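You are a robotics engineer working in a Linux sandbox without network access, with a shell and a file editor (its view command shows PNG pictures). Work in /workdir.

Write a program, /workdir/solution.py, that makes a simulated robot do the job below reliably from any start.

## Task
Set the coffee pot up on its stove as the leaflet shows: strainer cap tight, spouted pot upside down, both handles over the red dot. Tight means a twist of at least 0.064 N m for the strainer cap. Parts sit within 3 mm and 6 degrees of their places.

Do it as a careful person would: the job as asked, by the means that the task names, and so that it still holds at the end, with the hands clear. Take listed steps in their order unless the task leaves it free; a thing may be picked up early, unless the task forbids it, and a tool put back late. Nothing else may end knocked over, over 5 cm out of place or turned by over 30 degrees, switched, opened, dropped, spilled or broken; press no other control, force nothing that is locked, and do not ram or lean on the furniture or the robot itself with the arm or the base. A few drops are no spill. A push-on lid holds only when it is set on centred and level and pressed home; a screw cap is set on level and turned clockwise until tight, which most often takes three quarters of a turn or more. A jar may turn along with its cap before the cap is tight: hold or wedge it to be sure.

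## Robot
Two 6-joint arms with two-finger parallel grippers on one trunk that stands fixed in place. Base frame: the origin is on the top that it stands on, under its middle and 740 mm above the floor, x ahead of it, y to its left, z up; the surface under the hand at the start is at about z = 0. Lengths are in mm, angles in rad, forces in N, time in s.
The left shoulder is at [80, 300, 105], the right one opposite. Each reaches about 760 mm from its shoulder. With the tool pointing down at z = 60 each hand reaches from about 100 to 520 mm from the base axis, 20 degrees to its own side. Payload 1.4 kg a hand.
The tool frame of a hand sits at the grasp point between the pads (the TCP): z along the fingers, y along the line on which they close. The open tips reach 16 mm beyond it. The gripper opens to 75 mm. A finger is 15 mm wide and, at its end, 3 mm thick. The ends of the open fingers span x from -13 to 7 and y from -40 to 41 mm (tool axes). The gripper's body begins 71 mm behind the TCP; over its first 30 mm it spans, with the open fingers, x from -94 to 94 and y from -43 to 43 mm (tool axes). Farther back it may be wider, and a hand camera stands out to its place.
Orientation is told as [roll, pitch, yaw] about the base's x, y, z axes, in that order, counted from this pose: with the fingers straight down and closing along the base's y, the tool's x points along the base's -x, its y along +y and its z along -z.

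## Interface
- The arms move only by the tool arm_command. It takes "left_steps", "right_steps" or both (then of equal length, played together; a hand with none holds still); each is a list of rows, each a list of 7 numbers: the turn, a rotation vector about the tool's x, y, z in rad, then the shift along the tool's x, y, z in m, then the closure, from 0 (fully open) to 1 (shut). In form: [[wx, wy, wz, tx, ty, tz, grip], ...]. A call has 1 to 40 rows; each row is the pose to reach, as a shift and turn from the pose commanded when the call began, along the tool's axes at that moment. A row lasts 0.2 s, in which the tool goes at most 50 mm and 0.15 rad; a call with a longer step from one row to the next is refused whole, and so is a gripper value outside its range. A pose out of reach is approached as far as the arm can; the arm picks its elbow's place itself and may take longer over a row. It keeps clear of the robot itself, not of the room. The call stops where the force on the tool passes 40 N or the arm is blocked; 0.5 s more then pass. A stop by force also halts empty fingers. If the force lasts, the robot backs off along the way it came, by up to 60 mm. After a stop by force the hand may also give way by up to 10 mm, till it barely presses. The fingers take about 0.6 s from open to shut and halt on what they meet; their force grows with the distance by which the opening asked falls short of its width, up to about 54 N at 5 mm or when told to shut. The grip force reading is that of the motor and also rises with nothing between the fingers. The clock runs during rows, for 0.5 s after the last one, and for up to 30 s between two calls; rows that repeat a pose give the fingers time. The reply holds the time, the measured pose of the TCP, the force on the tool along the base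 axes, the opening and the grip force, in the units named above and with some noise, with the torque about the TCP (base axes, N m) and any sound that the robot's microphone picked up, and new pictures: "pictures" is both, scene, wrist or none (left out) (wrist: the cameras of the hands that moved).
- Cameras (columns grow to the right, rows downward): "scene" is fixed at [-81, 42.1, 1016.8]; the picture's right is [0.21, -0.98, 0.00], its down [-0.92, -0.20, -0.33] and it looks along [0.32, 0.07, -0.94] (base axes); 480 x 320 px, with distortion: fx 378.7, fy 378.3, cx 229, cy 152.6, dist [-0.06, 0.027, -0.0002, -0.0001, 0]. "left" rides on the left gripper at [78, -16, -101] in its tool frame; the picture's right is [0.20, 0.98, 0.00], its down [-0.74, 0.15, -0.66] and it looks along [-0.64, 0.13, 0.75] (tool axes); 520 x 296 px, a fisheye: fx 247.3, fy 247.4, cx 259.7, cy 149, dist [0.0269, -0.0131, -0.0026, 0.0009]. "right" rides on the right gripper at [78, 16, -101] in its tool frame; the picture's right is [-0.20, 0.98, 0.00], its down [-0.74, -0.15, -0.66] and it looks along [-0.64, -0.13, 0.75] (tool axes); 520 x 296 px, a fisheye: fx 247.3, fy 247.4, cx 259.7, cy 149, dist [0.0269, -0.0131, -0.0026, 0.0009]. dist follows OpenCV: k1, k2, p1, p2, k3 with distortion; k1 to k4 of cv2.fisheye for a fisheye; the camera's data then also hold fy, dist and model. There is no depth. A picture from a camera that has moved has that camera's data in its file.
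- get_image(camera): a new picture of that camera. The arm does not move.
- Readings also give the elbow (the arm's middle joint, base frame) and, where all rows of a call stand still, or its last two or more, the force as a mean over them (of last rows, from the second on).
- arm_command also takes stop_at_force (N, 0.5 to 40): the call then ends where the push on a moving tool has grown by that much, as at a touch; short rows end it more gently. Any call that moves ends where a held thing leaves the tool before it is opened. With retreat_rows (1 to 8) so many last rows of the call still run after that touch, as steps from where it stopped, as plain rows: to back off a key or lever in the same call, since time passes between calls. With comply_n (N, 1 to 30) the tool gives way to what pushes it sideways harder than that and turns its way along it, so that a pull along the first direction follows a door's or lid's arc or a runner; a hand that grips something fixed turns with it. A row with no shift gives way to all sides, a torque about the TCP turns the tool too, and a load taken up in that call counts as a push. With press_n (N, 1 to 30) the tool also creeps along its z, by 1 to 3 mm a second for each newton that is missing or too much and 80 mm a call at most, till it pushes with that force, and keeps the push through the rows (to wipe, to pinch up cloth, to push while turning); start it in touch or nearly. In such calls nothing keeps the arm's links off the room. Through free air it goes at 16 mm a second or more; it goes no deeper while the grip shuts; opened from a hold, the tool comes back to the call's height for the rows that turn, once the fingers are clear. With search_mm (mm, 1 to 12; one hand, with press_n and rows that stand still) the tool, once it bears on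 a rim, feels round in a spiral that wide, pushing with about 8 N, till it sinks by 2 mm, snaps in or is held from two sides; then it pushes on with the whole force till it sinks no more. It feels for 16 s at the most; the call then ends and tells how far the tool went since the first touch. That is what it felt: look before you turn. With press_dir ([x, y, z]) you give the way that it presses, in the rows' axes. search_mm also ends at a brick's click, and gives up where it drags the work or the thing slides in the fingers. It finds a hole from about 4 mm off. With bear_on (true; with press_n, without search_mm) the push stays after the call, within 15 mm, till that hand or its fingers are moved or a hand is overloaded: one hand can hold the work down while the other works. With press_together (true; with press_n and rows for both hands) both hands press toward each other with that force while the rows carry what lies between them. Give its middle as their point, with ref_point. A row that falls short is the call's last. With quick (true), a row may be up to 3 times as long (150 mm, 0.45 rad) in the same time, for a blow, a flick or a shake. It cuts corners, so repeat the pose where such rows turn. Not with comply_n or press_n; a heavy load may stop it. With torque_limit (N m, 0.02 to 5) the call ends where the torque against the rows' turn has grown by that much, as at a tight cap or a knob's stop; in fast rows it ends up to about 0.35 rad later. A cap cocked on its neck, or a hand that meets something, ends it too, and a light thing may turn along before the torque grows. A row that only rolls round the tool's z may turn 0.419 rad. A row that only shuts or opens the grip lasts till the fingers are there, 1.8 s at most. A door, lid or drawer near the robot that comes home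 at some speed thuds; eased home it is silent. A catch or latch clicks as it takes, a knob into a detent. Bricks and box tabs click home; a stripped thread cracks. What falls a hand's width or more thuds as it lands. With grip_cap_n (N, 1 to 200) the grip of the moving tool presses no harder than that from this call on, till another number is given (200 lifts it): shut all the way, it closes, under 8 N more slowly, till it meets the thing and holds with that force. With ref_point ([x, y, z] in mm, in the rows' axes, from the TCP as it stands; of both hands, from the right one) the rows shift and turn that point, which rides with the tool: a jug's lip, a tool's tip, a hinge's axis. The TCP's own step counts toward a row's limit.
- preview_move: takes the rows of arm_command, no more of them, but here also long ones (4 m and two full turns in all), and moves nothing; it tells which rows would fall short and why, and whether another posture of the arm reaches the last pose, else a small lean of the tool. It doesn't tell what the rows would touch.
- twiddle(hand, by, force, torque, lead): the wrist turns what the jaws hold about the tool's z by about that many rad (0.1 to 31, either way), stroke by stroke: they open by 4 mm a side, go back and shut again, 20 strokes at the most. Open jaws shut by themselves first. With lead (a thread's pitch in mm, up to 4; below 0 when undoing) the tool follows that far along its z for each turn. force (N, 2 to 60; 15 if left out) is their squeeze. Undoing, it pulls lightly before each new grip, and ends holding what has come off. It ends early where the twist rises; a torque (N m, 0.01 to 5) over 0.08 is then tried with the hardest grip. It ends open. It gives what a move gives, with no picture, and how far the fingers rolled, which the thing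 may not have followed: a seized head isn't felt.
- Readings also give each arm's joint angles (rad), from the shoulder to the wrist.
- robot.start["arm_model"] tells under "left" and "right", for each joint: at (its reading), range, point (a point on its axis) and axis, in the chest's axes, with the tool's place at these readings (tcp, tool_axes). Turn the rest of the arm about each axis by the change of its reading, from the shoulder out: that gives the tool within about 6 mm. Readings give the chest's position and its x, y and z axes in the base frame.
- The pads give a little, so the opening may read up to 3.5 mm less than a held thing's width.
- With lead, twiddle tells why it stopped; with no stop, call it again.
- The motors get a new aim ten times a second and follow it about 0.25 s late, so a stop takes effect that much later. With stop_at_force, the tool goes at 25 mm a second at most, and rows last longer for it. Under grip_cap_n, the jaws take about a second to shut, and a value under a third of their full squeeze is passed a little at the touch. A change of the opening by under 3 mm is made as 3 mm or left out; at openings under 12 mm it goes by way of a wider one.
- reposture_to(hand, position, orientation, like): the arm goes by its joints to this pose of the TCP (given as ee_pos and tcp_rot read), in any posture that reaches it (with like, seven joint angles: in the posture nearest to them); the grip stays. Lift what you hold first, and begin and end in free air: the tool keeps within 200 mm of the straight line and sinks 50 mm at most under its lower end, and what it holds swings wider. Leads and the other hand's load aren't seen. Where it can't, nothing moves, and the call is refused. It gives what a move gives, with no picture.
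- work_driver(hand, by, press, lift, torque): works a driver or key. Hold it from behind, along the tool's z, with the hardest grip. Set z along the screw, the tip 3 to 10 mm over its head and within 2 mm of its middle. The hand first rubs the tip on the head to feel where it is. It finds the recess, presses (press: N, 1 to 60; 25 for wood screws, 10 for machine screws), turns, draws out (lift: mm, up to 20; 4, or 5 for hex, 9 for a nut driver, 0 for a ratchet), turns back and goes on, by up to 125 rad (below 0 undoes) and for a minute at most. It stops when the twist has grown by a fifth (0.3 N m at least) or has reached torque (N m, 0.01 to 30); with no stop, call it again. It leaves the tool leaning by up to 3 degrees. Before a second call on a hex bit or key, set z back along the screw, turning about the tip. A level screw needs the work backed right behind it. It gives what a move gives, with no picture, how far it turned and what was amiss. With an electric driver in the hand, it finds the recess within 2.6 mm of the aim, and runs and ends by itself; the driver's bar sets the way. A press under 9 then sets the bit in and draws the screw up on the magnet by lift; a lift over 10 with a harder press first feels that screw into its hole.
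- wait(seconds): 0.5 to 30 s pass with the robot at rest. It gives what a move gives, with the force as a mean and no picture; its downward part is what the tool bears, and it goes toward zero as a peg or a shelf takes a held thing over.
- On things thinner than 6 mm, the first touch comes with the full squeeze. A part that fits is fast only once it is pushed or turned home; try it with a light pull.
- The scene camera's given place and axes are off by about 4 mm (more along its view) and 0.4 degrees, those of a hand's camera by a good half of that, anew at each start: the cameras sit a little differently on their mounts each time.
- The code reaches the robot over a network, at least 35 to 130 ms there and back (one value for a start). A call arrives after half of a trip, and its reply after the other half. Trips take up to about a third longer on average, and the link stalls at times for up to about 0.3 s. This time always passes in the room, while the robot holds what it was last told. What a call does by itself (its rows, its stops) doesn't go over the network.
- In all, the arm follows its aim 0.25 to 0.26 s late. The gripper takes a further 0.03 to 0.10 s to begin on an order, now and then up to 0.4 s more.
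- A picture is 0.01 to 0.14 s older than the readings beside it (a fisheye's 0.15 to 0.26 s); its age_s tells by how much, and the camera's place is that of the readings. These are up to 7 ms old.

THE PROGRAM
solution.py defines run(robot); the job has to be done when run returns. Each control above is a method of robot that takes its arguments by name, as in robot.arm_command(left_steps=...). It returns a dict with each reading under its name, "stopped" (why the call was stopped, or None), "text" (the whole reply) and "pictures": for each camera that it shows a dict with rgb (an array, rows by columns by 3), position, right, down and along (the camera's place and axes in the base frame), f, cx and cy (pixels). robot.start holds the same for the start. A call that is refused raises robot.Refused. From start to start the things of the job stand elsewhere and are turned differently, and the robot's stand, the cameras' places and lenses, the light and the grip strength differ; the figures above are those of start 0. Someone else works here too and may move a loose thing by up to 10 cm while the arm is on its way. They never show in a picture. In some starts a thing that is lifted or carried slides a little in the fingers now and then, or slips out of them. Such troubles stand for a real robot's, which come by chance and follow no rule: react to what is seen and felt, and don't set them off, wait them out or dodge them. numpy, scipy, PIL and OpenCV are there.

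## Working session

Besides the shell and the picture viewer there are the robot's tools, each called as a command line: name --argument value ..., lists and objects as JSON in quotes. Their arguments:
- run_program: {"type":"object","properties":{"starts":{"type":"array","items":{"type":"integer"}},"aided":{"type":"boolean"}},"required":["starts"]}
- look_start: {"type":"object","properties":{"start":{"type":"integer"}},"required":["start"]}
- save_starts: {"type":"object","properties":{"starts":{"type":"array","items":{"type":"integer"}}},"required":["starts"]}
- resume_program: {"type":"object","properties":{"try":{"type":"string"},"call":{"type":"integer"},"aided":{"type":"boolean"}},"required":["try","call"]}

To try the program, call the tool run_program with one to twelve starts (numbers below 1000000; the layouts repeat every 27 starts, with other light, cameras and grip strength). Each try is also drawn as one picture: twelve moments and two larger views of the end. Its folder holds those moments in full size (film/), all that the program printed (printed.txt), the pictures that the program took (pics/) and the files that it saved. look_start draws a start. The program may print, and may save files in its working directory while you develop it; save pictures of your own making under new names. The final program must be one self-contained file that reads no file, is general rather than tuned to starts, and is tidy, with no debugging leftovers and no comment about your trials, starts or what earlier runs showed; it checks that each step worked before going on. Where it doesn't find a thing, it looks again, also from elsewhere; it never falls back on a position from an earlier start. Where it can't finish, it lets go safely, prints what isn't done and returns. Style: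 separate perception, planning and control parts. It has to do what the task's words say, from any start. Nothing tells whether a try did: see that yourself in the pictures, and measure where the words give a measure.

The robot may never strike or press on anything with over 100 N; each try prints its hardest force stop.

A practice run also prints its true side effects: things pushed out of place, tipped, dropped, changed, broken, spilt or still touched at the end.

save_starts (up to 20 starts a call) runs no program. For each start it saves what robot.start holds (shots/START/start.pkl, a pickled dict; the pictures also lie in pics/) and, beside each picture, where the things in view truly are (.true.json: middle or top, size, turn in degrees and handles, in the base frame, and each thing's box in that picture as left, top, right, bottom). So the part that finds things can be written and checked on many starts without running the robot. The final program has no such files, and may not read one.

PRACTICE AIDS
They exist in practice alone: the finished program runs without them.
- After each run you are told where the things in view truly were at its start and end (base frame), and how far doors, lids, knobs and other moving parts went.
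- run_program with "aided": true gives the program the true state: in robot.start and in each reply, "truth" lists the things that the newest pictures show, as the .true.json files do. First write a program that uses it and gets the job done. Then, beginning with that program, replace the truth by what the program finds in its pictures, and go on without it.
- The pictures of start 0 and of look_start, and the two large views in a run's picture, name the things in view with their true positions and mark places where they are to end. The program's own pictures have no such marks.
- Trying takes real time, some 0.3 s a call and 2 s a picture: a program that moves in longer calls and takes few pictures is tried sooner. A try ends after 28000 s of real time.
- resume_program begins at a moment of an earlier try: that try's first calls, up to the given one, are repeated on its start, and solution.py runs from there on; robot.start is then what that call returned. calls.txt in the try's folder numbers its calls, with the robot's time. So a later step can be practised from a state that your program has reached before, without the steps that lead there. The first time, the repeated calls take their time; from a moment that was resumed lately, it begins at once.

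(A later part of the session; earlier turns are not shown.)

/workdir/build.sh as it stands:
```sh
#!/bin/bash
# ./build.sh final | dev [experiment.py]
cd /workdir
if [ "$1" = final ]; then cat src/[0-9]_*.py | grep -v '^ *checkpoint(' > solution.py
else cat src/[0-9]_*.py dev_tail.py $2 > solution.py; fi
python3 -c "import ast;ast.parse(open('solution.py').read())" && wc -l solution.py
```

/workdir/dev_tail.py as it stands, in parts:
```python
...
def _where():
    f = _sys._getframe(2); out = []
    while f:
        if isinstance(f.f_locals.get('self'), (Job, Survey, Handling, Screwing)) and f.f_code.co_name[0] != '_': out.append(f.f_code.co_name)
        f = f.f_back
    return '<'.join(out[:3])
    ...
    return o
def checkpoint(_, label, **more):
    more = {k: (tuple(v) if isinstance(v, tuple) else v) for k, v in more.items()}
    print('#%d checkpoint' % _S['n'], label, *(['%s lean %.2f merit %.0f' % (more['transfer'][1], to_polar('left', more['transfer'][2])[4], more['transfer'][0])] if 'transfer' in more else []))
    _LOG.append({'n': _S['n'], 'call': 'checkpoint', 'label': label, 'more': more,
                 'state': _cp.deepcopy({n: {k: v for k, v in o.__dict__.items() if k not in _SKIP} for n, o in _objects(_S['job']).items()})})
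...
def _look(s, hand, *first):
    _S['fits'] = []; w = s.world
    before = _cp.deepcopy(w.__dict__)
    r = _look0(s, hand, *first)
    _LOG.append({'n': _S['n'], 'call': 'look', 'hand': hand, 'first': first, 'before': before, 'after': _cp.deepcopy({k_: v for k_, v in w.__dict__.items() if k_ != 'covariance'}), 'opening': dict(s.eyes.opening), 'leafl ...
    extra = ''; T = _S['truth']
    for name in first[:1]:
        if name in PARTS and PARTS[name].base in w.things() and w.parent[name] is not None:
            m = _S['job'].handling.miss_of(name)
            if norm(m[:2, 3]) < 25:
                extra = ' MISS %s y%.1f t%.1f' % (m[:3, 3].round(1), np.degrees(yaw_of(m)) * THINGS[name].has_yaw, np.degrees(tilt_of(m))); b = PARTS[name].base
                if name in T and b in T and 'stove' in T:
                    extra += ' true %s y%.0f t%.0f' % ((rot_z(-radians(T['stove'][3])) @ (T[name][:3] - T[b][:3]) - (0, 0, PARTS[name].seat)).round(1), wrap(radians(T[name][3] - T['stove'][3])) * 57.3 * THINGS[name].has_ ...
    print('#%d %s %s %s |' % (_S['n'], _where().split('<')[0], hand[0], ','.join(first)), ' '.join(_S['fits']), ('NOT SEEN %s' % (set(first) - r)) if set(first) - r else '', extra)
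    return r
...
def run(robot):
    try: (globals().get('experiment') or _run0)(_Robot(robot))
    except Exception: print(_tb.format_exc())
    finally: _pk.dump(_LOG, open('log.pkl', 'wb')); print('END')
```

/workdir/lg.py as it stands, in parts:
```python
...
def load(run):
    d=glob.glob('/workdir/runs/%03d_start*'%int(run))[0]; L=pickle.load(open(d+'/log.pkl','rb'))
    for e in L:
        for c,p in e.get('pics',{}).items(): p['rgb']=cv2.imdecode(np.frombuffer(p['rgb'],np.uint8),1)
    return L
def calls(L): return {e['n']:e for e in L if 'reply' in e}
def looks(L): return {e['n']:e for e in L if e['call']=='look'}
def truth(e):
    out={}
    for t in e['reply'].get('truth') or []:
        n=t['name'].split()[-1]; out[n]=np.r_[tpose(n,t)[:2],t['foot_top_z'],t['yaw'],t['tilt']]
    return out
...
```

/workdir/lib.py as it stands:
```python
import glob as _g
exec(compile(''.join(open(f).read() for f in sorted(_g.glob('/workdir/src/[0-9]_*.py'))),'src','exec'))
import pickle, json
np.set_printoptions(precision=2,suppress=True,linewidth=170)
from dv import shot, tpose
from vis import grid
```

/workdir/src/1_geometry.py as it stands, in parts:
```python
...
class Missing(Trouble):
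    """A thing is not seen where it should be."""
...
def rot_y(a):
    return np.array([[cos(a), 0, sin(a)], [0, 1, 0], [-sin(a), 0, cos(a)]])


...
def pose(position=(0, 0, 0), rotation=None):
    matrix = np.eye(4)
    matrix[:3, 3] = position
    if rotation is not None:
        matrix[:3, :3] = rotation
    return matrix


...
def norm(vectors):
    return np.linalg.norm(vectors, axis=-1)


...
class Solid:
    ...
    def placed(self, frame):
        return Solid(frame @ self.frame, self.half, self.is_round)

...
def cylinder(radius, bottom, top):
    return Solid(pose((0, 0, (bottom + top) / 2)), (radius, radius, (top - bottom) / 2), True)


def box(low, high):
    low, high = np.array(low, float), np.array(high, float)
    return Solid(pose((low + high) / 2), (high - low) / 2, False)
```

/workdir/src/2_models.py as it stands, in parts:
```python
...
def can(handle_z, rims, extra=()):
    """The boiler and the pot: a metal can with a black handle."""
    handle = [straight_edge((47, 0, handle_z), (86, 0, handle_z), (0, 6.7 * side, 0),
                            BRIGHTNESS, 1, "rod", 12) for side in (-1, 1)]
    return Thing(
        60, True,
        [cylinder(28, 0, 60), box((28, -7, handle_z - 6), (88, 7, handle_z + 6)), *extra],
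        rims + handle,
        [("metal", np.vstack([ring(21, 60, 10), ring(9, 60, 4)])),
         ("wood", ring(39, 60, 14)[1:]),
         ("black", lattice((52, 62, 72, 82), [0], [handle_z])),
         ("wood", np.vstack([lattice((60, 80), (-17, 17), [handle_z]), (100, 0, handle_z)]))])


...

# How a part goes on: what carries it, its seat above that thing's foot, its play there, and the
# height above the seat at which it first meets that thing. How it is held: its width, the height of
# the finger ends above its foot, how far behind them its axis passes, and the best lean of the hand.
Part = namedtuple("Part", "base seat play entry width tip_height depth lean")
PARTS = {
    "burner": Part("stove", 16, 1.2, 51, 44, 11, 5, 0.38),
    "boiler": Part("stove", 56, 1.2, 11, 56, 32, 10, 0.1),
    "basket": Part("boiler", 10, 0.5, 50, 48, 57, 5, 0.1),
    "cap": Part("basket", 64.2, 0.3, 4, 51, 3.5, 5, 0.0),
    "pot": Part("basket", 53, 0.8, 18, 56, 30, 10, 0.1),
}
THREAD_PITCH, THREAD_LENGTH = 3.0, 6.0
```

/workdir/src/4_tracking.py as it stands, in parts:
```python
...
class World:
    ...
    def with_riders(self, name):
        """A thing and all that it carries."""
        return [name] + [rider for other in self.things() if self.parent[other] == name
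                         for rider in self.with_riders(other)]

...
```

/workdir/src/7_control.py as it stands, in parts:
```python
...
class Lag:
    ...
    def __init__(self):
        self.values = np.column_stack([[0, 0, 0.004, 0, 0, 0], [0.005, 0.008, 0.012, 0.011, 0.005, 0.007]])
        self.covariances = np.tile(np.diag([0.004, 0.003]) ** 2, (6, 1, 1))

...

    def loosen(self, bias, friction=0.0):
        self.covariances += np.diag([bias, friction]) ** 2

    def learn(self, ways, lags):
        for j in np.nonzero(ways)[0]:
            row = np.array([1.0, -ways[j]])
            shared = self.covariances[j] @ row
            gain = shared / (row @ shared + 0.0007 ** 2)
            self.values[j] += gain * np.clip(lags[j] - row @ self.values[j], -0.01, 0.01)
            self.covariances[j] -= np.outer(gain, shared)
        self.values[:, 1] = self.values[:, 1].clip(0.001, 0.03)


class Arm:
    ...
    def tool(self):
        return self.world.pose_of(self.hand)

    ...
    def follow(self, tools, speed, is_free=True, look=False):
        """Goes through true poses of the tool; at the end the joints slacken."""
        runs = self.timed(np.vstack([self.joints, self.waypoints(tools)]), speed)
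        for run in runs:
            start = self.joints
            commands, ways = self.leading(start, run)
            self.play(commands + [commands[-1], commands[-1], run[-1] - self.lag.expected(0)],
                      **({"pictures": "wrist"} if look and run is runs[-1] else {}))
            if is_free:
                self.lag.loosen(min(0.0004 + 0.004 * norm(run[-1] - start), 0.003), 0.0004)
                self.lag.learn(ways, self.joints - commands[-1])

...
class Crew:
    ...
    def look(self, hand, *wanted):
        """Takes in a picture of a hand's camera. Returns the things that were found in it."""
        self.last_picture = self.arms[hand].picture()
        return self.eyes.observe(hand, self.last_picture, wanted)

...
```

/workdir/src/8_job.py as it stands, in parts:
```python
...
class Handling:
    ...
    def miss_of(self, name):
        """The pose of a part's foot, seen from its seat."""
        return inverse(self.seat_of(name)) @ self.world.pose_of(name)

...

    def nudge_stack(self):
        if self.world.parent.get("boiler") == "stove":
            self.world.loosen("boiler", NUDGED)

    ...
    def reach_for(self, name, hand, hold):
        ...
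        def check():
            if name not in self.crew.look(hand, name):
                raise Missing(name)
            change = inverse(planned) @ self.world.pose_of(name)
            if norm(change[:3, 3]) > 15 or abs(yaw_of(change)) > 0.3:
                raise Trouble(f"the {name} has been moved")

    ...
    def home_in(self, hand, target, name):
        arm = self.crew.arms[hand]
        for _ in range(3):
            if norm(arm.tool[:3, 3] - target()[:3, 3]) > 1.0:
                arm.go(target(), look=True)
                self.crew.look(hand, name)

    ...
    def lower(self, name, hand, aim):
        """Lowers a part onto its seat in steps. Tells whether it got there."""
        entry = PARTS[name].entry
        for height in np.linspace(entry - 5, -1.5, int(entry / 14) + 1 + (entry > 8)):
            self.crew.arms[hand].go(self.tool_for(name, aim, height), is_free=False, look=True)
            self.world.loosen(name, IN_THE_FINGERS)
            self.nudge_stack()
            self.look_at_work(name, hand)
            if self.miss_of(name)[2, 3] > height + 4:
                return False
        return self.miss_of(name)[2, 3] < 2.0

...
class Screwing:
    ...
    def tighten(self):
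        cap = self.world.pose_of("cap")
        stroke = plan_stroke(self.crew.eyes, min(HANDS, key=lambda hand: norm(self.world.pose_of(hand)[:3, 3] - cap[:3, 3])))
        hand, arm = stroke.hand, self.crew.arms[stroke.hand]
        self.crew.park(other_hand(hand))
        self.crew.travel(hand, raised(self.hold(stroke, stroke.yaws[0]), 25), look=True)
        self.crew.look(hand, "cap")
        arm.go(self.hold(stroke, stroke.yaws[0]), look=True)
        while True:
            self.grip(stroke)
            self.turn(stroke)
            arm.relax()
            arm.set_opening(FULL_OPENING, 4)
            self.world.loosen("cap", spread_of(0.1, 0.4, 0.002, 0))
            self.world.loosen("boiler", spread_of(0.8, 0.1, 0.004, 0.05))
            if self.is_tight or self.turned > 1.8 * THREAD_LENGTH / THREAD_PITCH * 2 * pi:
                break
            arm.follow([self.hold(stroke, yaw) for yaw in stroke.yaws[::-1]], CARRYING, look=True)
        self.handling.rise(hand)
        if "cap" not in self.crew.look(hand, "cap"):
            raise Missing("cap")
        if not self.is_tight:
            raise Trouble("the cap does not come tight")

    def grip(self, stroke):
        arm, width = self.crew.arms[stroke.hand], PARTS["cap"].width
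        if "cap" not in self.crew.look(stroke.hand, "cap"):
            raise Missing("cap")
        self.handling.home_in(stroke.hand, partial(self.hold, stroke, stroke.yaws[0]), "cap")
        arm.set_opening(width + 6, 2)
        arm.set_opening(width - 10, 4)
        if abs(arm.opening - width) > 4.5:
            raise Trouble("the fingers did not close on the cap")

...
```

```bash
cd /workdir && cat > t_a.py <<'E'
from lg import *
L=load(sys.argv[1]); C=calls(L); K=looks(L)
for n in range(int(sys.argv[2]),int(sys.argv[3])+1):
    T=truth(C[n])
    if 'boiler' in T: print(n,C[n]['where'][:20],{k:T[k][[0,1,2,4]].round(1).tolist() for k in ('stove','boiler','basket','cap') if k in T})
E
python3 t_a.py 18 150 248
```

```text
150 rise<let_go<leave_on {'stove': [145.0, 71.7, 0.0, 98.0], 'boiler': [144.7, 72.2, 56.0, 97.0], 'basket': [144.0, 72.0, 66.0, 53.0], 'cap': [144.0, 72.0, 130.0, -121.0]}
151 tighten<tighten_cap< {'stove': [145.0, 71.7, 0.0, 98.0], 'boiler': [144.7, 72.2, 56.0, 97.0], 'basket': [144.0, 72.0, 66.0, 53.0], 'cap': [144.0, 72.0, 130.0, -121.0]}
152 tighten<tighten_cap< {'stove': [145.0, 71.7, 0.0, 98.0], 'boiler': [144.7, 72.2, 56.0, 97.0], 'basket': [144.0, 72.0, 66.0, 53.0], 'cap': [144.0, 72.0, 130.0, -121.0]}
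153 home_in<grip<tighten {'stove': [145.0, 71.7, 0.0, 98.0], 'boiler': [144.7, 72.2, 56.0, 97.0], 'basket': [144.0, 72.0, 66.0, 53.0], 'cap': [144.0, 72.0, 130.0, -121.0]}
154 home_in<grip<tighten {'stove': [145.0, 71.7, 0.0, 98.0], 'boiler': [144.7, 72.2, 56.0, 97.0], 'basket': [144.0, 72.0, 66.0, 53.0], 'cap': [144.0, 72.0, 130.0, -121.0]}
155 home_in<grip<tighten {'stove': [145.0, 71.7, 0.0, 98.0], 'boiler': [144.7, 72.2, 56.0, 97.0], 'basket': [144.0, 72.0, 66.0, 53.0], 'cap': [144.0, 72.0, 130.0, -121.0]}
156 grip<tighten<tighten {'stove': [145.0, 71.7, 0.0, 98.0], 'boiler': [144.7, 72.2, 56.0, 97.0], 'basket': [144.0, 72.0, 66.0, 53.0], 'cap': [144.0, 72.0, 130.0, -121.0]}
157 grip<tighten<tighten {'stove': [145.0, 71.7, 0.0, 98.0], 'boiler': [144.7, 72.2, 56.0, 97.0], 'basket': [145.0, 73.0, 66.0, 53.0], 'cap': [145.0, 73.0, 130.0, -121.0]}
158 turn<tighten<tighten {'stove': [145.0, 71.7, 0.0, 98.0], 'boiler': [144.7, 72.2, 56.0, 97.0], 'basket': [145.0, 73.0, 66.0, 53.0], 'cap': [145.0, 73.0, 130.0, -137.0]}
159 turn<tighten<tighten {'stove': [145.0, 71.7, 0.0, 98.0], 'boiler': [144.7, 72.2, 56.0, 97.0], 'basket': [145.0, 73.0, 66.0, 53.0], 'cap': [145.0, 73.0, 130.0, -155.0]}
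160 turn<tighten<tighten {'stove': [145.0, 71.7, 0.0, 98.0], 'boiler': [144.7, 72.2, 56.0, 97.0], 'basket': [145.0, 73.0, 66.0, 53.0], 'cap': [145.0, 73.0, 130.0, -172.0]}
161 turn<tighten<tighten {'stove': [145.0, 71.7, 0.0, 98.0], 'boiler': [144.7, 72.2, 56.0, 97.0], 'basket': [145.0, 73.0, 66.0, 53.0], 'cap': [145.0, 73.0, 129.0, 171.0]}
162 turn<tighten<tighten {'stove': [145.0, 71.7, 0.0, 98.0], 'boiler': [144.7, 72.2, 56.0, 97.0], 'basket': [145.0, 73.0, 66.0, 53.0], 'cap': [145.0, 73.0, 129.0, 153.0]}
163 turn<tighten<tighten {'stove': [145.0, 71.7, 0.0, 98.0], 'boiler': [144.7, 72.2, 56.0, 97.0], 'basket': [145.0, 73.0, 66.0, 53.0], 'cap': [145.0, 73.0, 129.0, 136.0]}
164 turn<tighten<tighten {'stove': [145.0, 71.7, 0.0, 98.0], 'boiler': [145.7, 72.2, 56.0, 97.0], 'basket': [145.0, 72.0, 66.0, 53.0], 'cap': [145.0, 72.0, 129.0, 119.0]}
165 tighten<tighten_cap< {'stove': [145.0, 71.7, 0.0, 98.0], 'boiler': [145.7, 72.2, 56.0, 97.0], 'basket': [145.0, 72.0, 66.0, 53.0], 'cap': [145.0, 72.0, 129.0, 119.0]}
166 tighten<tighten_cap< {'stove': [145.0, 71.7, 0.0, 98.0], 'boiler': [145.7, 72.2, 56.0, 97.0], 'basket': [145.0, 72.0, 66.0, 53.0], 'cap': [145.0, 72.0, 129.0, 119.0]}
167 tighten<tighten_cap< {'stove': [145.0, 71.7, 0.0, 98.0], 'boiler': [145.7, 72.2, 56.0, 97.0], 'basket': [145.0, 72.0, 66.0, 53.0], 'cap': [145.0, 72.0, 129.0, 119.0]}
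168 home_in<grip<tighten {'stove': [145.0, 71.7, 0.0, 98.0], 'boiler': [145.7, 72.2, 56.0, 97.0], 'basket': [145.0, 72.0, 66.0, 53.0], 'cap': [145.0, 72.0, 129.0, 119.0]}
169 home_in<grip<tighten {'stove': [145.0, 71.7, 0.0, 98.0], 'boiler': [145.7, 72.2, 56.0, 97.0], 'basket': [145.0, 72.0, 66.0, 53.0], 'cap': [145.0, 72.0, 129.0, 119.0]}
170 home_in<grip<tighten {'stove': [145.0, 71.7, 0.0, 98.0], 'boiler': [145.7, 72.2, 56.0, 97.0], 'basket': [145.0, 72.0, 66.0, 53.0], 'cap': [145.0, 72.0, 129.0, 119.0]}
171 grip<tighten<tighten {'stove': [145.0, 71.7, 0.0, 98.0], 'boiler': [145.7, 72.2, 56.0, 97.0], 'basket': [145.0, 72.0, 66.0, 53.0], 'cap': [145.0, 72.0, 129.0, 119.0]}
172 grip<tighten<tighten {'stove': [145.0, 71.7, 0.0, 98.0], 'boiler': [145.7, 72.2, 55.0, 97.0], 'basket': [145.0, 73.0, 66.0, 53.0], 'cap': [145.0, 73.0, 129.0, 119.0]}
173 turn<tighten<tighten {'stove': [145.0, 71.7, 0.0, 98.0], 'boiler': [145.7, 72.2, 56.0, 97.0], 'basket': [146.0, 73.0, 66.0, 53.0], 'cap': [146.0, 73.0, 129.0, 102.0]}
174 turn<tighten<tighten {'stove': [145.0, 71.7, 0.0, 98.0], 'boiler': [145.7, 72.2, 56.0, 97.0], 'basket': [146.0, 73.0, 66.0, 53.0], 'cap': [146.0, 73.0, 129.0, 85.0]}
175 turn<tighten<tighten {'stove': [145.0, 71.7, 0.0, 98.0], 'boiler': [145.7, 72.2, 56.0, 97.0], 'basket': [146.0, 73.0, 66.0, 53.0], 'cap': [146.0, 73.0, 129.0, 68.0]}
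176 turn<tighten<tighten {'stove': [145.0, 71.7, 0.0, 98.0], 'boiler': [145.7, 72.2, 56.0, 97.0], 'basket': [146.0, 73.0, 66.0, 53.0], 'cap': [146.0, 73.0, 128.0, 51.0]}
177 turn<tighten<tighten {'stove': [145.0, 71.7, 0.0, 98.0], 'boiler': [145.7, 72.2, 56.0, 97.0], 'basket': [146.0, 73.0, 66.0, 53.0], 'cap': [146.0, 73.0, 128.0, 34.0]}
178 turn<tighten<tighten {'stove': [145.0, 71.7, 0.0, 98.0], 'boiler': [145.7, 72.2, 56.0, 97.0], 'basket': [146.0, 73.0, 66.0, 53.0], 'cap': [146.0, 73.0, 128.0, 17.0]}
179 turn<tighten<tighten {'stove': [145.0, 71.7, 0.0, 98.0], 'boiler': [145.7, 72.2, 56.0, 97.0], 'basket': [146.0, 73.0, 66.0, 53.0], 'cap': [146.0, 73.0, 128.0, 0.0]}
180 tighten<tighten_cap< {'stove': [145.0, 71.7, 0.0, 98.0], 'boiler': [145.7, 72.2, 56.0, 97.0], 'basket': [146.0, 73.0, 66.0, 53.0], 'cap': [146.0, 73.0, 128.0, 0.0]}
181 tighten<tighten_cap< {'stove': [145.0, 71.7, 0.0, 98.0], 'boiler': [145.7, 72.2, 56.0, 97.0], 'basket': [146.0, 73.0, 66.0, 53.0], 'cap': [146.0, 73.0, 128.0, 0.0]}
182 tighten<tighten_cap< {'stove': [145.0, 71.7, 0.0, 98.0], 'boiler': [145.7, 72.2, 56.0, 97.0], 'basket': [146.0, 73.0, 66.0, 53.0], 'cap': [146.0, 73.0, 128.0, 0.0]}
183 home_in<grip<tighten {'stove': [145.0, 71.7, 0.0, 98.0], 'boiler': [145.7, 72.2, 56.0, 97.0], 'basket': [146.0, 73.0, 66.0, 53.0], 'cap': [146.0, 73.0, 128.0, 0.0]}
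184 grip<tighten<tighten {'stove': [145.0, 71.7, 0.0, 98.0], 'boiler': [145.7, 72.2, 56.0, 97.0], 'basket': [146.0, 73.0, 66.0, 53.0], 'cap': [146.0, 73.0, 128.0, 0.0]}
185 grip<tighten<tighten {'stove': [145.0, 71.7, 0.0, 98.0], 'boiler': [145.7, 72.2, 56.0, 97.0], 'basket': [146.0, 73.0, 66.0, 53.0], 'cap': [146.0, 73.0, 128.0, 0.0]}
186 turn<tighten<tighten {'stove': [145.0, 71.7, 0.0, 98.0], 'boiler': [145.7, 72.2, 56.0, 97.0], 'basket': [146.0, 73.0, 66.0, 53.0], 'cap': [146.0, 73.0, 128.0, -17.0]}
187 turn<tighten<tighten {'stove': [145.0, 71.7, 0.0, 98.0], 'boiler': [145.7, 72.2, 56.0, 97.0], 'basket': [146.0, 73.0, 66.0, 53.0], 'cap': [146.0, 73.0, 128.0, -34.0]}
188 turn<tighten<tighten {'stove': [145.0, 71.7, 0.0, 98.0], 'boiler': [145.7, 72.2, 56.0, 97.0], 'basket': [146.0, 73.0, 66.0, 53.0], 'cap': [146.0, 73.0, 128.0, -52.0]}
189 turn<tighten<tighten {'stove': [145.0, 71.7, 0.0, 98.0], 'boiler': [145.7, 72.2, 56.0, 97.0], 'basket': [146.0, 73.0, 66.0, 52.0], 'cap': [146.0, 73.0, 127.0, -69.0]}
190 turn<tighten<tighten {'stove': [145.0, 71.7, 0.0, 98.0], 'boiler': [145.7, 72.2, 56.0, 97.0], 'basket': [146.0, 73.0, 66.0, 52.0], 'cap': [146.0, 73.0, 127.0, -86.0]}
191 turn<tighten<tighten {'stove': [145.0, 71.7, 0.0, 98.0], 'boiler': [145.7, 72.2, 56.0, 97.0], 'basket': [146.0, 73.0, 66.0, 52.0], 'cap': [146.0, 73.0, 127.0, -103.0]}
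192 turn<tighten<tighten {'stove': [145.0, 71.7, 0.0, 98.0], 'boiler': [145.7, 72.2, 56.0, 97.0], 'basket': [146.0, 72.0, 66.0, 52.0], 'cap': [146.0, 72.0, 127.0, -120.0]}
193 tighten<tighten_cap< {'stove': [145.0, 71.7, 0.0, 98.0], 'boiler': [145.7, 72.2, 56.0, 97.0], 'basket': [146.0, 72.0, 66.0, 52.0], 'cap': [146.0, 72.0, 127.0, -120.0]}
194 tighten<tighten_cap< {'stove': [145.0, 71.7, 0.0, 98.0], 'boiler': [145.7, 72.2, 56.0, 97.0], 'basket': [146.0, 72.0, 66.0, 52.0], 'cap': [146.0, 72.0, 127.0, -120.0]}
195 tighten<tighten_cap< {'stove': [145.0, 71.7, 0.0, 98.0], 'boiler': [145.7, 72.2, 56.0, 97.0], 'basket': [146.0, 72.0, 66.0, 52.0], 'cap': [146.0, 72.0, 127.0, -120.0]}
196 home_in<grip<tighten {'stove': [145.0, 71.7, 0.0, 98.0], 'boiler': [145.7, 72.2, 56.0, 97.0], 'basket': [146.0, 72.0, 66.0, 52.0], 'cap': [146.0, 72.0, 127.0, -120.0]}
197 home_in<grip<tighten {'stove': [145.0, 71.7, 0.0, 98.0], 'boiler': [145.7, 72.2, 56.0, 97.0], 'basket': [146.0, 72.0, 66.0, 52.0], 'cap': [146.0, 72.0, 127.0, -120.0]}
198 home_in<grip<tighten {'stove': [145.0, 71.7, 0.0, 98.0], 'boiler': [145.7, 72.2, 56.0, 97.0], 'basket': [146.0, 72.0, 66.0, 52.0], 'cap': [146.0, 72.0, 127.0, -120.0]}
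199 grip<tighten<tighten {'stove': [145.0, 71.7, 0.0, 98.0], 'boiler': [145.7, 72.2, 56.0, 97.0], 'basket': [146.0, 72.0, 66.0, 52.0], 'cap': [146.0, 72.0, 127.0, -120.0]}
200 grip<tighten<tighten {'stove': [145.0, 71.7, 0.0, 98.0], 'boiler': [145.7, 72.2, 56.0, 97.0], 'basket': [146.0, 72.0, 66.0, 52.0], 'cap': [146.0, 72.0, 127.0, -120.0]}
201 turn<tighten<tighten {'stove': [145.0, 71.7, 0.0, 98.0], 'boiler': [146.1, 72.2, 56.0, 96.0], 'basket': [146.0, 72.0, 66.0, 52.0], 'cap': [146.0, 72.0, 127.0, -137.0]}
202 turn<tighten<tighten {'stove': [145.0, 71.7, 0.0, 98.0], 'boiler': [146.1, 72.2, 56.0, 96.0], 'basket': [146.0, 72.0, 66.0, 52.0], 'cap': [146.0, 72.0, 127.0, -154.0]}
203 turn<tighten<tighten {'stove': [145.0, 71.7, 0.0, 98.0], 'boiler': [146.1, 72.2, 56.0, 96.0], 'basket': [146.0, 72.0, 66.0, 52.0], 'cap': [146.0, 72.0, 127.0, -172.0]}
204 turn<tighten<tighten {'stove': [145.0, 71.7, 0.0, 98.0], 'boiler': [146.1, 72.2, 56.0, 96.0], 'basket': [146.0, 72.0, 66.0, 52.0], 'cap': [146.0, 72.0, 126.0, 171.0]}
205 turn<tighten<tighten {'stove': [145.0, 71.7, 0.0, 98.0], 'boiler': [146.1, 72.2, 56.0, 96.0], 'basket': [146.0, 72.0, 66.0, 52.0], 'cap': [146.0, 72.0, 126.0, 154.0]}
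206 turn<tighten<tighten {'stove': [145.0, 71.7, 0.0, 98.0], 'boiler': [146.1, 72.2, 56.0, 96.0], 'basket': [146.0, 72.0, 66.0, 52.0], 'cap': [146.0, 71.0, 126.0, 137.0]}
207 turn<tighten<tighten {'stove': [145.0, 71.7, 0.0, 98.0], 'boiler': [146.1, 72.2, 56.0, 96.0], 'basket': [146.0, 72.0, 66.0, 52.0], 'cap': [146.0, 72.0, 126.0, 119.0]}
208 tighten<tighten_cap< {'stove': [145.0, 71.7, 0.0, 98.0], 'boiler': [146.1, 72.2, 56.0, 96.0], 'basket': [146.0, 72.0, 66.0, 52.0], 'cap': [146.0, 72.0, 126.0, 119.0]}
209 tighten<tighten_cap< {'stove': [145.0, 71.7, 0.0, 98.0], 'boiler': [146.1, 72.2, 56.0, 96.0], 'basket': [146.0, 72.0, 66.0, 52.0], 'cap': [146.0, 72.0, 126.0, 119.0]}
210 tighten<tighten_cap< {'stove': [145.0, 71.7, 0.0, 98.0], 'boiler': [146.1, 72.2, 56.0, 96.0], 'basket': [146.0, 72.0, 66.0, 52.0], 'cap': [146.0, 72.0, 126.0, 119.0]}
211 grip<tighten<tighten {'stove': [145.0, 71.7, 0.0, 98.0], 'boiler': [146.1, 72.2, 56.0, 96.0], 'basket': [146.0, 72.0, 66.0, 52.0], 'cap': [146.0, 72.0, 126.0, 119.0]}
212 grip<tighten<tighten {'stove': [145.0, 71.7, 0.0, 98.0], 'boiler': [146.1, 72.2, 56.0, 96.0], 'basket': [146.0, 72.0, 66.0, 52.0], 'cap': [146.0, 72.0, 126.0, 119.0]}
213 turn<tighten<tighten {'stove': [145.0, 71.7, 0.0, 98.0], 'boiler': [146.1, 72.2, 56.0, 96.0], 'basket': [146.0, 72.0, 66.0, 52.0], 'cap': [146.0, 72.0, 126.0, 103.0]}
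214 turn<tighten<tighten {'stove': [145.0, 71.7, 0.0, 98.0], 'boiler': [146.1, 72.2, 56.0, 96.0], 'basket': [146.0, 72.0, 66.0, 52.0], 'cap': [146.0, 72.0, 126.0, 86.0]}
215 turn<tighten<tighten {'stove': [145.0, 71.7, 0.0, 98.0], 'boiler': [146.1, 72.2, 56.0, 96.0], 'basket': [146.0, 72.0, 66.0, 52.0], 'cap': [146.0, 72.0, 126.0, 68.0]}
216 turn<tighten<tighten {'stove': [145.0, 71.7, 0.0, 98.0], 'boiler': [146.1, 72.2, 56.0, 96.0], 'basket': [146.0, 72.0, 66.0, 52.0], 'cap': [146.0, 72.0, 125.0, 51.0]}
217 turn<tighten<tighten {'stove': [145.0, 71.7, 0.0, 98.0], 'boiler': [146.1, 72.2, 56.0, 96.0], 'basket': [146.0, 72.0, 66.0, 52.0], 'cap': [146.0, 72.0, 125.0, 34.0]}
218 turn<tighten<tighten {'stove': [145.0, 71.7, 0.0, 98.0], 'boiler': [146.1, 72.2, 56.0, 96.0], 'basket': [147.0, 72.0, 66.0, 52.0], 'cap': [147.0, 71.0, 125.0, 17.0]}
219 turn<tighten<tighten {'stove': [145.0, 71.7, 0.0, 98.0], 'boiler': [146.1, 72.2, 56.0, 96.0], 'basket': [147.0, 71.0, 66.0, 52.0], 'cap': [147.0, 71.0, 125.0, -1.0]}
220 tighten<tighten_cap< {'stove': [145.0, 71.7, 0.0, 98.0], 'boiler': [146.1, 71.2, 56.0, 96.0], 'basket': [147.0, 71.0, 66.0, 52.0], 'cap': [147.0, 71.0, 125.0, 0.0]}
221 tighten<tighten_cap< {'stove': [145.0, 71.7, 0.0, 98.0], 'boiler': [146.1, 71.2, 56.0, 96.0], 'basket': [147.0, 71.0, 66.0, 52.0], 'cap': [147.0, 71.0, 125.0, 0.0]}
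222 tighten<tighten_cap< {'stove': [145.0, 71.7, 0.0, 98.0], 'boiler': [146.1, 71.2, 56.0, 96.0], 'basket': [147.0, 71.0, 66.0, 52.0], 'cap': [147.0, 71.0, 125.0, 0.0]}
223 home_in<grip<tighten {'stove': [145.0, 71.7, 0.0, 98.0], 'boiler': [146.1, 71.2, 56.0, 96.0], 'basket': [147.0, 71.0, 66.0, 52.0], 'cap': [147.0, 71.0, 125.0, 0.0]}
224 home_in<grip<tighten {'stove': [145.0, 71.7, 0.0, 98.0], 'boiler': [146.1, 71.2, 56.0, 96.0], 'basket': [147.0, 71.0, 66.0, 52.0], 'cap': [147.0, 71.0, 125.0, 0.0]}
225 home_in<grip<tighten {'stove': [145.0, 71.7, 0.0, 98.0], 'boiler': [146.1, 71.2, 56.0, 96.0], 'basket': [147.0, 71.0, 66.0, 52.0], 'cap': [147.0, 71.0, 125.0, 0.0]}
226 grip<tighten<tighten {'stove': [145.0, 71.7, 0.0, 98.0], 'boiler': [146.1, 71.2, 56.0, 96.0], 'basket': [147.0, 71.0, 66.0, 52.0], 'cap': [147.0, 71.0, 125.0, 0.0]}
227 grip<tighten<tighten {'stove': [145.0, 71.7, 0.0, 98.0], 'boiler': [146.1, 72.2, 56.0, 96.0], 'basket': [147.0, 72.0, 66.0, 52.0], 'cap': [147.0, 72.0, 125.0, 0.0]}
228 turn<tighten<tighten {'stove': [145.0, 71.7, 0.0, 98.0], 'boiler': [146.1, 72.2, 56.0, 96.0], 'basket': [147.0, 72.0, 66.0, 52.0], 'cap': [147.0, 72.0, 125.0, -17.0]}
229 turn<tighten<tighten {'stove': [145.0, 71.7, 0.0, 98.0], 'boiler': [146.1, 72.2, 56.0, 96.0], 'basket': [147.0, 72.0, 66.0, 52.0], 'cap': [147.0, 72.0, 125.0, -34.0]}
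230 turn<tighten<tighten {'stove': [145.0, 71.7, 0.0, 98.0], 'boiler': [146.1, 72.2, 56.0, 96.0], 'basket': [147.0, 72.0, 66.0, 52.0], 'cap': [147.0, 72.0, 125.0, -52.0]}
231 turn<tighten<tighten {'stove': [145.0, 71.7, 0.0, 98.0], 'boiler': [146.1, 72.2, 56.0, 96.0], 'basket': [147.0, 72.0, 66.0, 52.0], 'cap': [147.0, 72.0, 124.0, -69.0]}
232 turn<tighten<tighten {'stove': [145.0, 71.7, 0.0, 98.0], 'boiler': [146.1, 71.2, 56.0, 96.0], 'basket': [147.0, 72.0, 66.0, 52.0], 'cap': [147.0, 72.0, 124.0, -86.0]}
233 turn<tighten<tighten {'stove': [145.0, 71.7, 0.0, 98.0], 'boiler': [146.1, 71.2, 56.0, 96.0], 'basket': [147.0, 72.0, 66.0, 52.0], 'cap': [147.0, 72.0, 124.0, -103.0]}
234 turn<tighten<tighten {'stove': [145.0, 71.7, 0.0, 98.0], 'boiler': [147.1, 71.2, 56.0, 96.0], 'basket': [147.0, 72.0, 66.0, 51.0], 'cap': [147.0, 71.0, 124.0, -120.0]}
235 tighten<tighten_cap< {'stove': [145.0, 71.7, 0.0, 98.0], 'boiler': [146.6, 71.1, 56.0, 95.0], 'basket': [147.0, 71.0, 66.0, 51.0], 'cap': [147.0, 71.0, 124.0, -120.0]}
236 tighten<tighten_cap< {'stove': [145.0, 71.7, 0.0, 98.0], 'boiler': [146.6, 71.1, 56.0, 95.0], 'basket': [147.0, 71.0, 66.0, 51.0], 'cap': [147.0, 71.0, 124.0, -120.0]}
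237 tighten<tighten_cap< {'stove': [145.0, 71.7, 0.0, 98.0], 'boiler': [146.6, 71.1, 56.0, 95.0], 'basket': [147.0, 71.0, 66.0, 51.0], 'cap': [147.0, 71.0, 124.0, -120.0]}
238 home_in<grip<tighten {'stove': [145.0, 71.7, 0.0, 98.0], 'boiler': [146.6, 71.1, 56.0, 95.0], 'basket': [147.0, 71.0, 66.0, 51.0], 'cap': [147.0, 71.0, 124.0, -120.0]}
239 home_in<grip<tighten {'stove': [145.0, 71.7, 0.0, 98.0], 'boiler': [146.6, 71.1, 56.0, 95.0], 'basket': [147.0, 71.0, 66.0, 51.0], 'cap': [147.0, 71.0, 124.0, -120.0]}
240 grip<tighten<tighten {'stove': [145.0, 71.7, 0.0, 98.0], 'boiler': [146.6, 71.1, 56.0, 95.0], 'basket': [147.0, 71.0, 66.0, 51.0], 'cap': [147.0, 71.0, 124.0, -120.0]}
241 grip<tighten<tighten {'stove': [145.0, 71.7, 0.0, 98.0], 'boiler': [146.6, 71.1, 56.0, 95.0], 'basket': [147.0, 71.0, 66.0, 51.0], 'cap': [147.0, 71.0, 124.0, -120.0]}
242 turn<tighten<tighten {'stove': [145.0, 71.7, 0.0, 98.0], 'boiler': [146.0, 72.0, 56.0, 92.0], 'basket': [147.0, 72.0, 66.0, 39.0], 'cap': [147.0, 72.0, 124.0, -135.0]}
243 turn<tighten<tighten {'stove': [145.0, 71.7, 0.0, 98.0], 'boiler': [146.0, 72.0, 56.0, 92.0], 'basket': [146.0, 72.0, 66.0, 33.0], 'cap': [146.0, 72.0, 124.0, -141.0]}
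244 tighten<tighten_cap< {'stove': [145.0, 71.7, 0.0, 98.0], 'boiler': [146.0, 72.0, 56.0, 92.0], 'basket': [146.0, 72.0, 66.0, 33.0], 'cap': [146.0, 72.0, 124.0, -141.0]}
245 tighten<tighten_cap< {'stove': [145.0, 71.7, 0.0, 98.0], 'boiler': [146.0, 72.0, 56.0, 92.0], 'basket': [146.0, 72.0, 66.0, 33.0], 'cap': [146.0, 72.0, 124.0, -141.0]}
246 rise<tighten<tighten {'stove': [145.0, 71.7, 0.0, 98.0], 'boiler': [146.0, 72.0, 56.0, 92.0], 'basket': [146.0, 72.0, 66.0, 33.0], 'cap': [146.0, 72.0, 124.0, -141.0]}
247 straighten<attempt<r {'stove': [145.0, 71.7, 0.0, 98.0], 'boiler': [146.0, 72.0, 56.0, 92.0], 'basket': [146.0, 72.0, 66.0, 33.0], 'cap': [146.0, 72.0, 124.0, -141.0]}
248 straighten<attempt<r {'stove': [145.0, 71.7, 0.0, 98.0], 'boiler': [146.0, 72.0, 56.0, 92.0], 'basket': [146.0, 72.0, 66.0, 33.0], 'cap': [146.0, 72.0, 124.0, -141.0]}
```

```bash
cd /workdir && python3 - <<'E'
def sub(p,a,b,n=1):
    s=open(p).read(); assert s.count(a)>=1,(p,a); open(p,'w').write(s.replace(a,b))
sub('src/2_models.py','''[cylinder(28, 0, 60), box((28, -7, handle_z - 6), (88, 7, handle_z + 6)), *extra]''','''[cylinder(28, 0, 60), cylinder(7, 28, 88).placed(pose((0, 0, handle_z), rot_y(pi / 2))), *extra]''')
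sub('src/2_models.py','''# How a part goes on: what carries it, its seat above that thing's foot, its play there, and the
# height above the seat at which it first meets that thing. How it is held: its width, the height of
# the finger ends above its foot, how far behind them its axis passes, and the best lean of the hand.
Part = namedtuple("Part", "base seat play entry width tip_height depth lean")
PARTS = {
    "burner": Part("stove", 16, 1.2, 51, 44, 11, 5, 0.38),
    "boiler": Part("stove", 56, 1.2, 11, 56, 32, 10, 0.1),
    "basket": Part("boiler", 10, 0.5, 50, 48, 57, 5, 0.1),
    "cap": Part("basket", 64.2, 0.3, 4, 51, 3.5, 5, 0.0),
    "pot": Part("basket", 53, 0.8, 18, 56, 30, 10, 0.1),''','''# How a part goes on: what carries it, its seat above that thing's foot, its play there, and the
# heights above the seat at which it first meets that thing and from which it finds its own way.
# How it is held: its width, the height of the finger ends above its foot, how far behind them its
# axis passes, and the best lean of the hand.
Part = namedtuple("Part", "base seat play entry guided width tip_height depth lean")
PARTS = {
    "burner": Part("stove", 16, 1.2, 51, 4.0, 44, 11.5, 5, 0.38),
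    "boiler": Part("stove", 56, 1.2, 11, 2.5, 56, 32, 10, 0.1),
    "basket": Part("boiler", 10, 0.5, 50, 3.0, 48, 57, 5, 0.1),
    "cap": Part("basket", 64.2, 0.3, 4, 2.0, 51, 3.5, 5, 0.0),
    "pot": Part("basket", 53, 0.8, 18, 3.0, 56, 30, 10, 0.1),''')
sub('src/8_job.py','return self.miss_of(name)[2, 3] < 2.0','return self.miss_of(name)[2, 3] < PARTS[name].guided')
sub('src/8_job.py','if self.miss_of(name)[2, 3] > height + 4:','if self.miss_of(name)[2, 3] > max(height, 0) + 4:')
sub('src/8_job.py','''            if name not in self.crew.look(hand, name):
                raise Missing(name)
            change''','''            self.expect(hand, name)
            change''')
sub('src/8_job.py','''        if name not in self.crew.look(hand, name):
            raise Missing(name)
''','''        self.expect(hand, name)
''')
sub('src/8_job.py','''        if "cap" not in self.crew.look(hand, "cap"):
            raise Missing("cap")
''','''        self.handling.expect(hand, "cap")
''')
sub('src/8_job.py','''        if "cap" not in self.crew.look(stroke.hand, "cap"):
            raise Missing("cap")
''','''        self.handling.expect(stroke.hand, "cap")
''')
sub('src/8_job.py','''    def nudge_stack(self):''','''    def expect(self, hand, name):
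        """Looks for a part, which has to show itself or by what it carries."""
        if not self.crew.look(hand, name) & set(self.world.with_riders(name)):
            raise Missing(name)

    def nudge_stack(self):''')
sub('src/8_job.py','''        for _ in range(3):
            if norm(arm.tool[:3, 3] - target()[:3, 3]) > 1.0:''','''        for tolerance in (1.3, 1.5, 1.8, 2.2):
            if norm(arm.tool[:3, 3] - target()[:3, 3]) > tolerance:''')
sub('src/7_control.py','[0.005, 0.008, 0.012, 0.011, 0.005, 0.007]','[0.005, 0.009, 0.009, 0.008, 0.005, 0.006]')
sub('src/7_control.py','np.diag([0.004, 0.003]) ** 2','np.diag([0.004, 0.002]) ** 2')
sub('src/7_control.py','''    def loosen(self, bias, friction=0.0):
        self.covariances += np.diag([bias, friction]) ** 2

    def learn(self, ways, lags):''','''    def loosen(self, bias):
        self.covariances += np.diag([bias, bias / 4]) ** 2

    def learn(self, ways, lags, scatter):''')
sub('src/7_control.py','0.0007 ** 2','scatter ** 2')
sub('src/7_control.py','''                self.lag.loosen(min(0.0004 + 0.004 * norm(run[-1] - start), 0.003), 0.0004)
                self.lag.learn(ways, self.joints - commands[-1])''','''                extent = min(norm(run[-1] - start), 0.5)
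                self.lag.loosen(0.0004 + 0.004 * extent)
                self.lag.learn(ways, self.joints - commands[-1], 0.003 + 0.008 * extent)''')
sub('dev_tail.py',"""    print('#%d %s %s %s |' % (_S['n'], _where().split('<')[0],""","""    print('#%d %s %s %s |' % (_S['n'], _where().replace('expect<', '').split('<')[0],""")
sub('dev_tail.py',"""    finally: _pk.dump(_LOG, open('log.pkl', 'wb')); print('END')""","""    finally:
        _pk.dump(_LOG, open('log.pkl', 'wb'))
        print('\\n' * 1500 + 'END', _S['job'].done[-1:] if 'job' in _S else '')""")
E
cat > sm.py <<'E'
# summary of runs: python3 sm.py first [last]
import sys,glob,re
a=int(sys.argv[1]); b=int(sys.argv[2]) if len(sys.argv)>2 else 9999
for d in sorted(glob.glob('/workdir/runs/*_start*'),key=lambda d:int(d.split('/')[-1].split('_')[0])):
    n=int(d.split('/')[-1].split('_')[0])
    if not a<=n<=b: continue
    t=open(d+'/printed.txt').read().splitlines()
    print('==',d.split('/')[-1],'layout',int(d.split('start')[-1])%27,t[-1] if t else '')
    last=None;k=0
    for l in t:
        if re.search('TROUBLE|STOP/SOUND|REFUSED|Traceback|Error|Not done|may not',l):
            key=re.sub(r'#\d+','',l)
            if key!=last and k<14: print('   ',l[:190]); k+=1
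            last=key
    print('    ',' '.join(l.replace('checkpoint ','').replace(' held','').replace(' lean ',':').replace(' merit ','/') for l in t if ' held ' in l and 'checkpoint' in l))
E
./build.sh dev
```

```text
2138 solution.py
```

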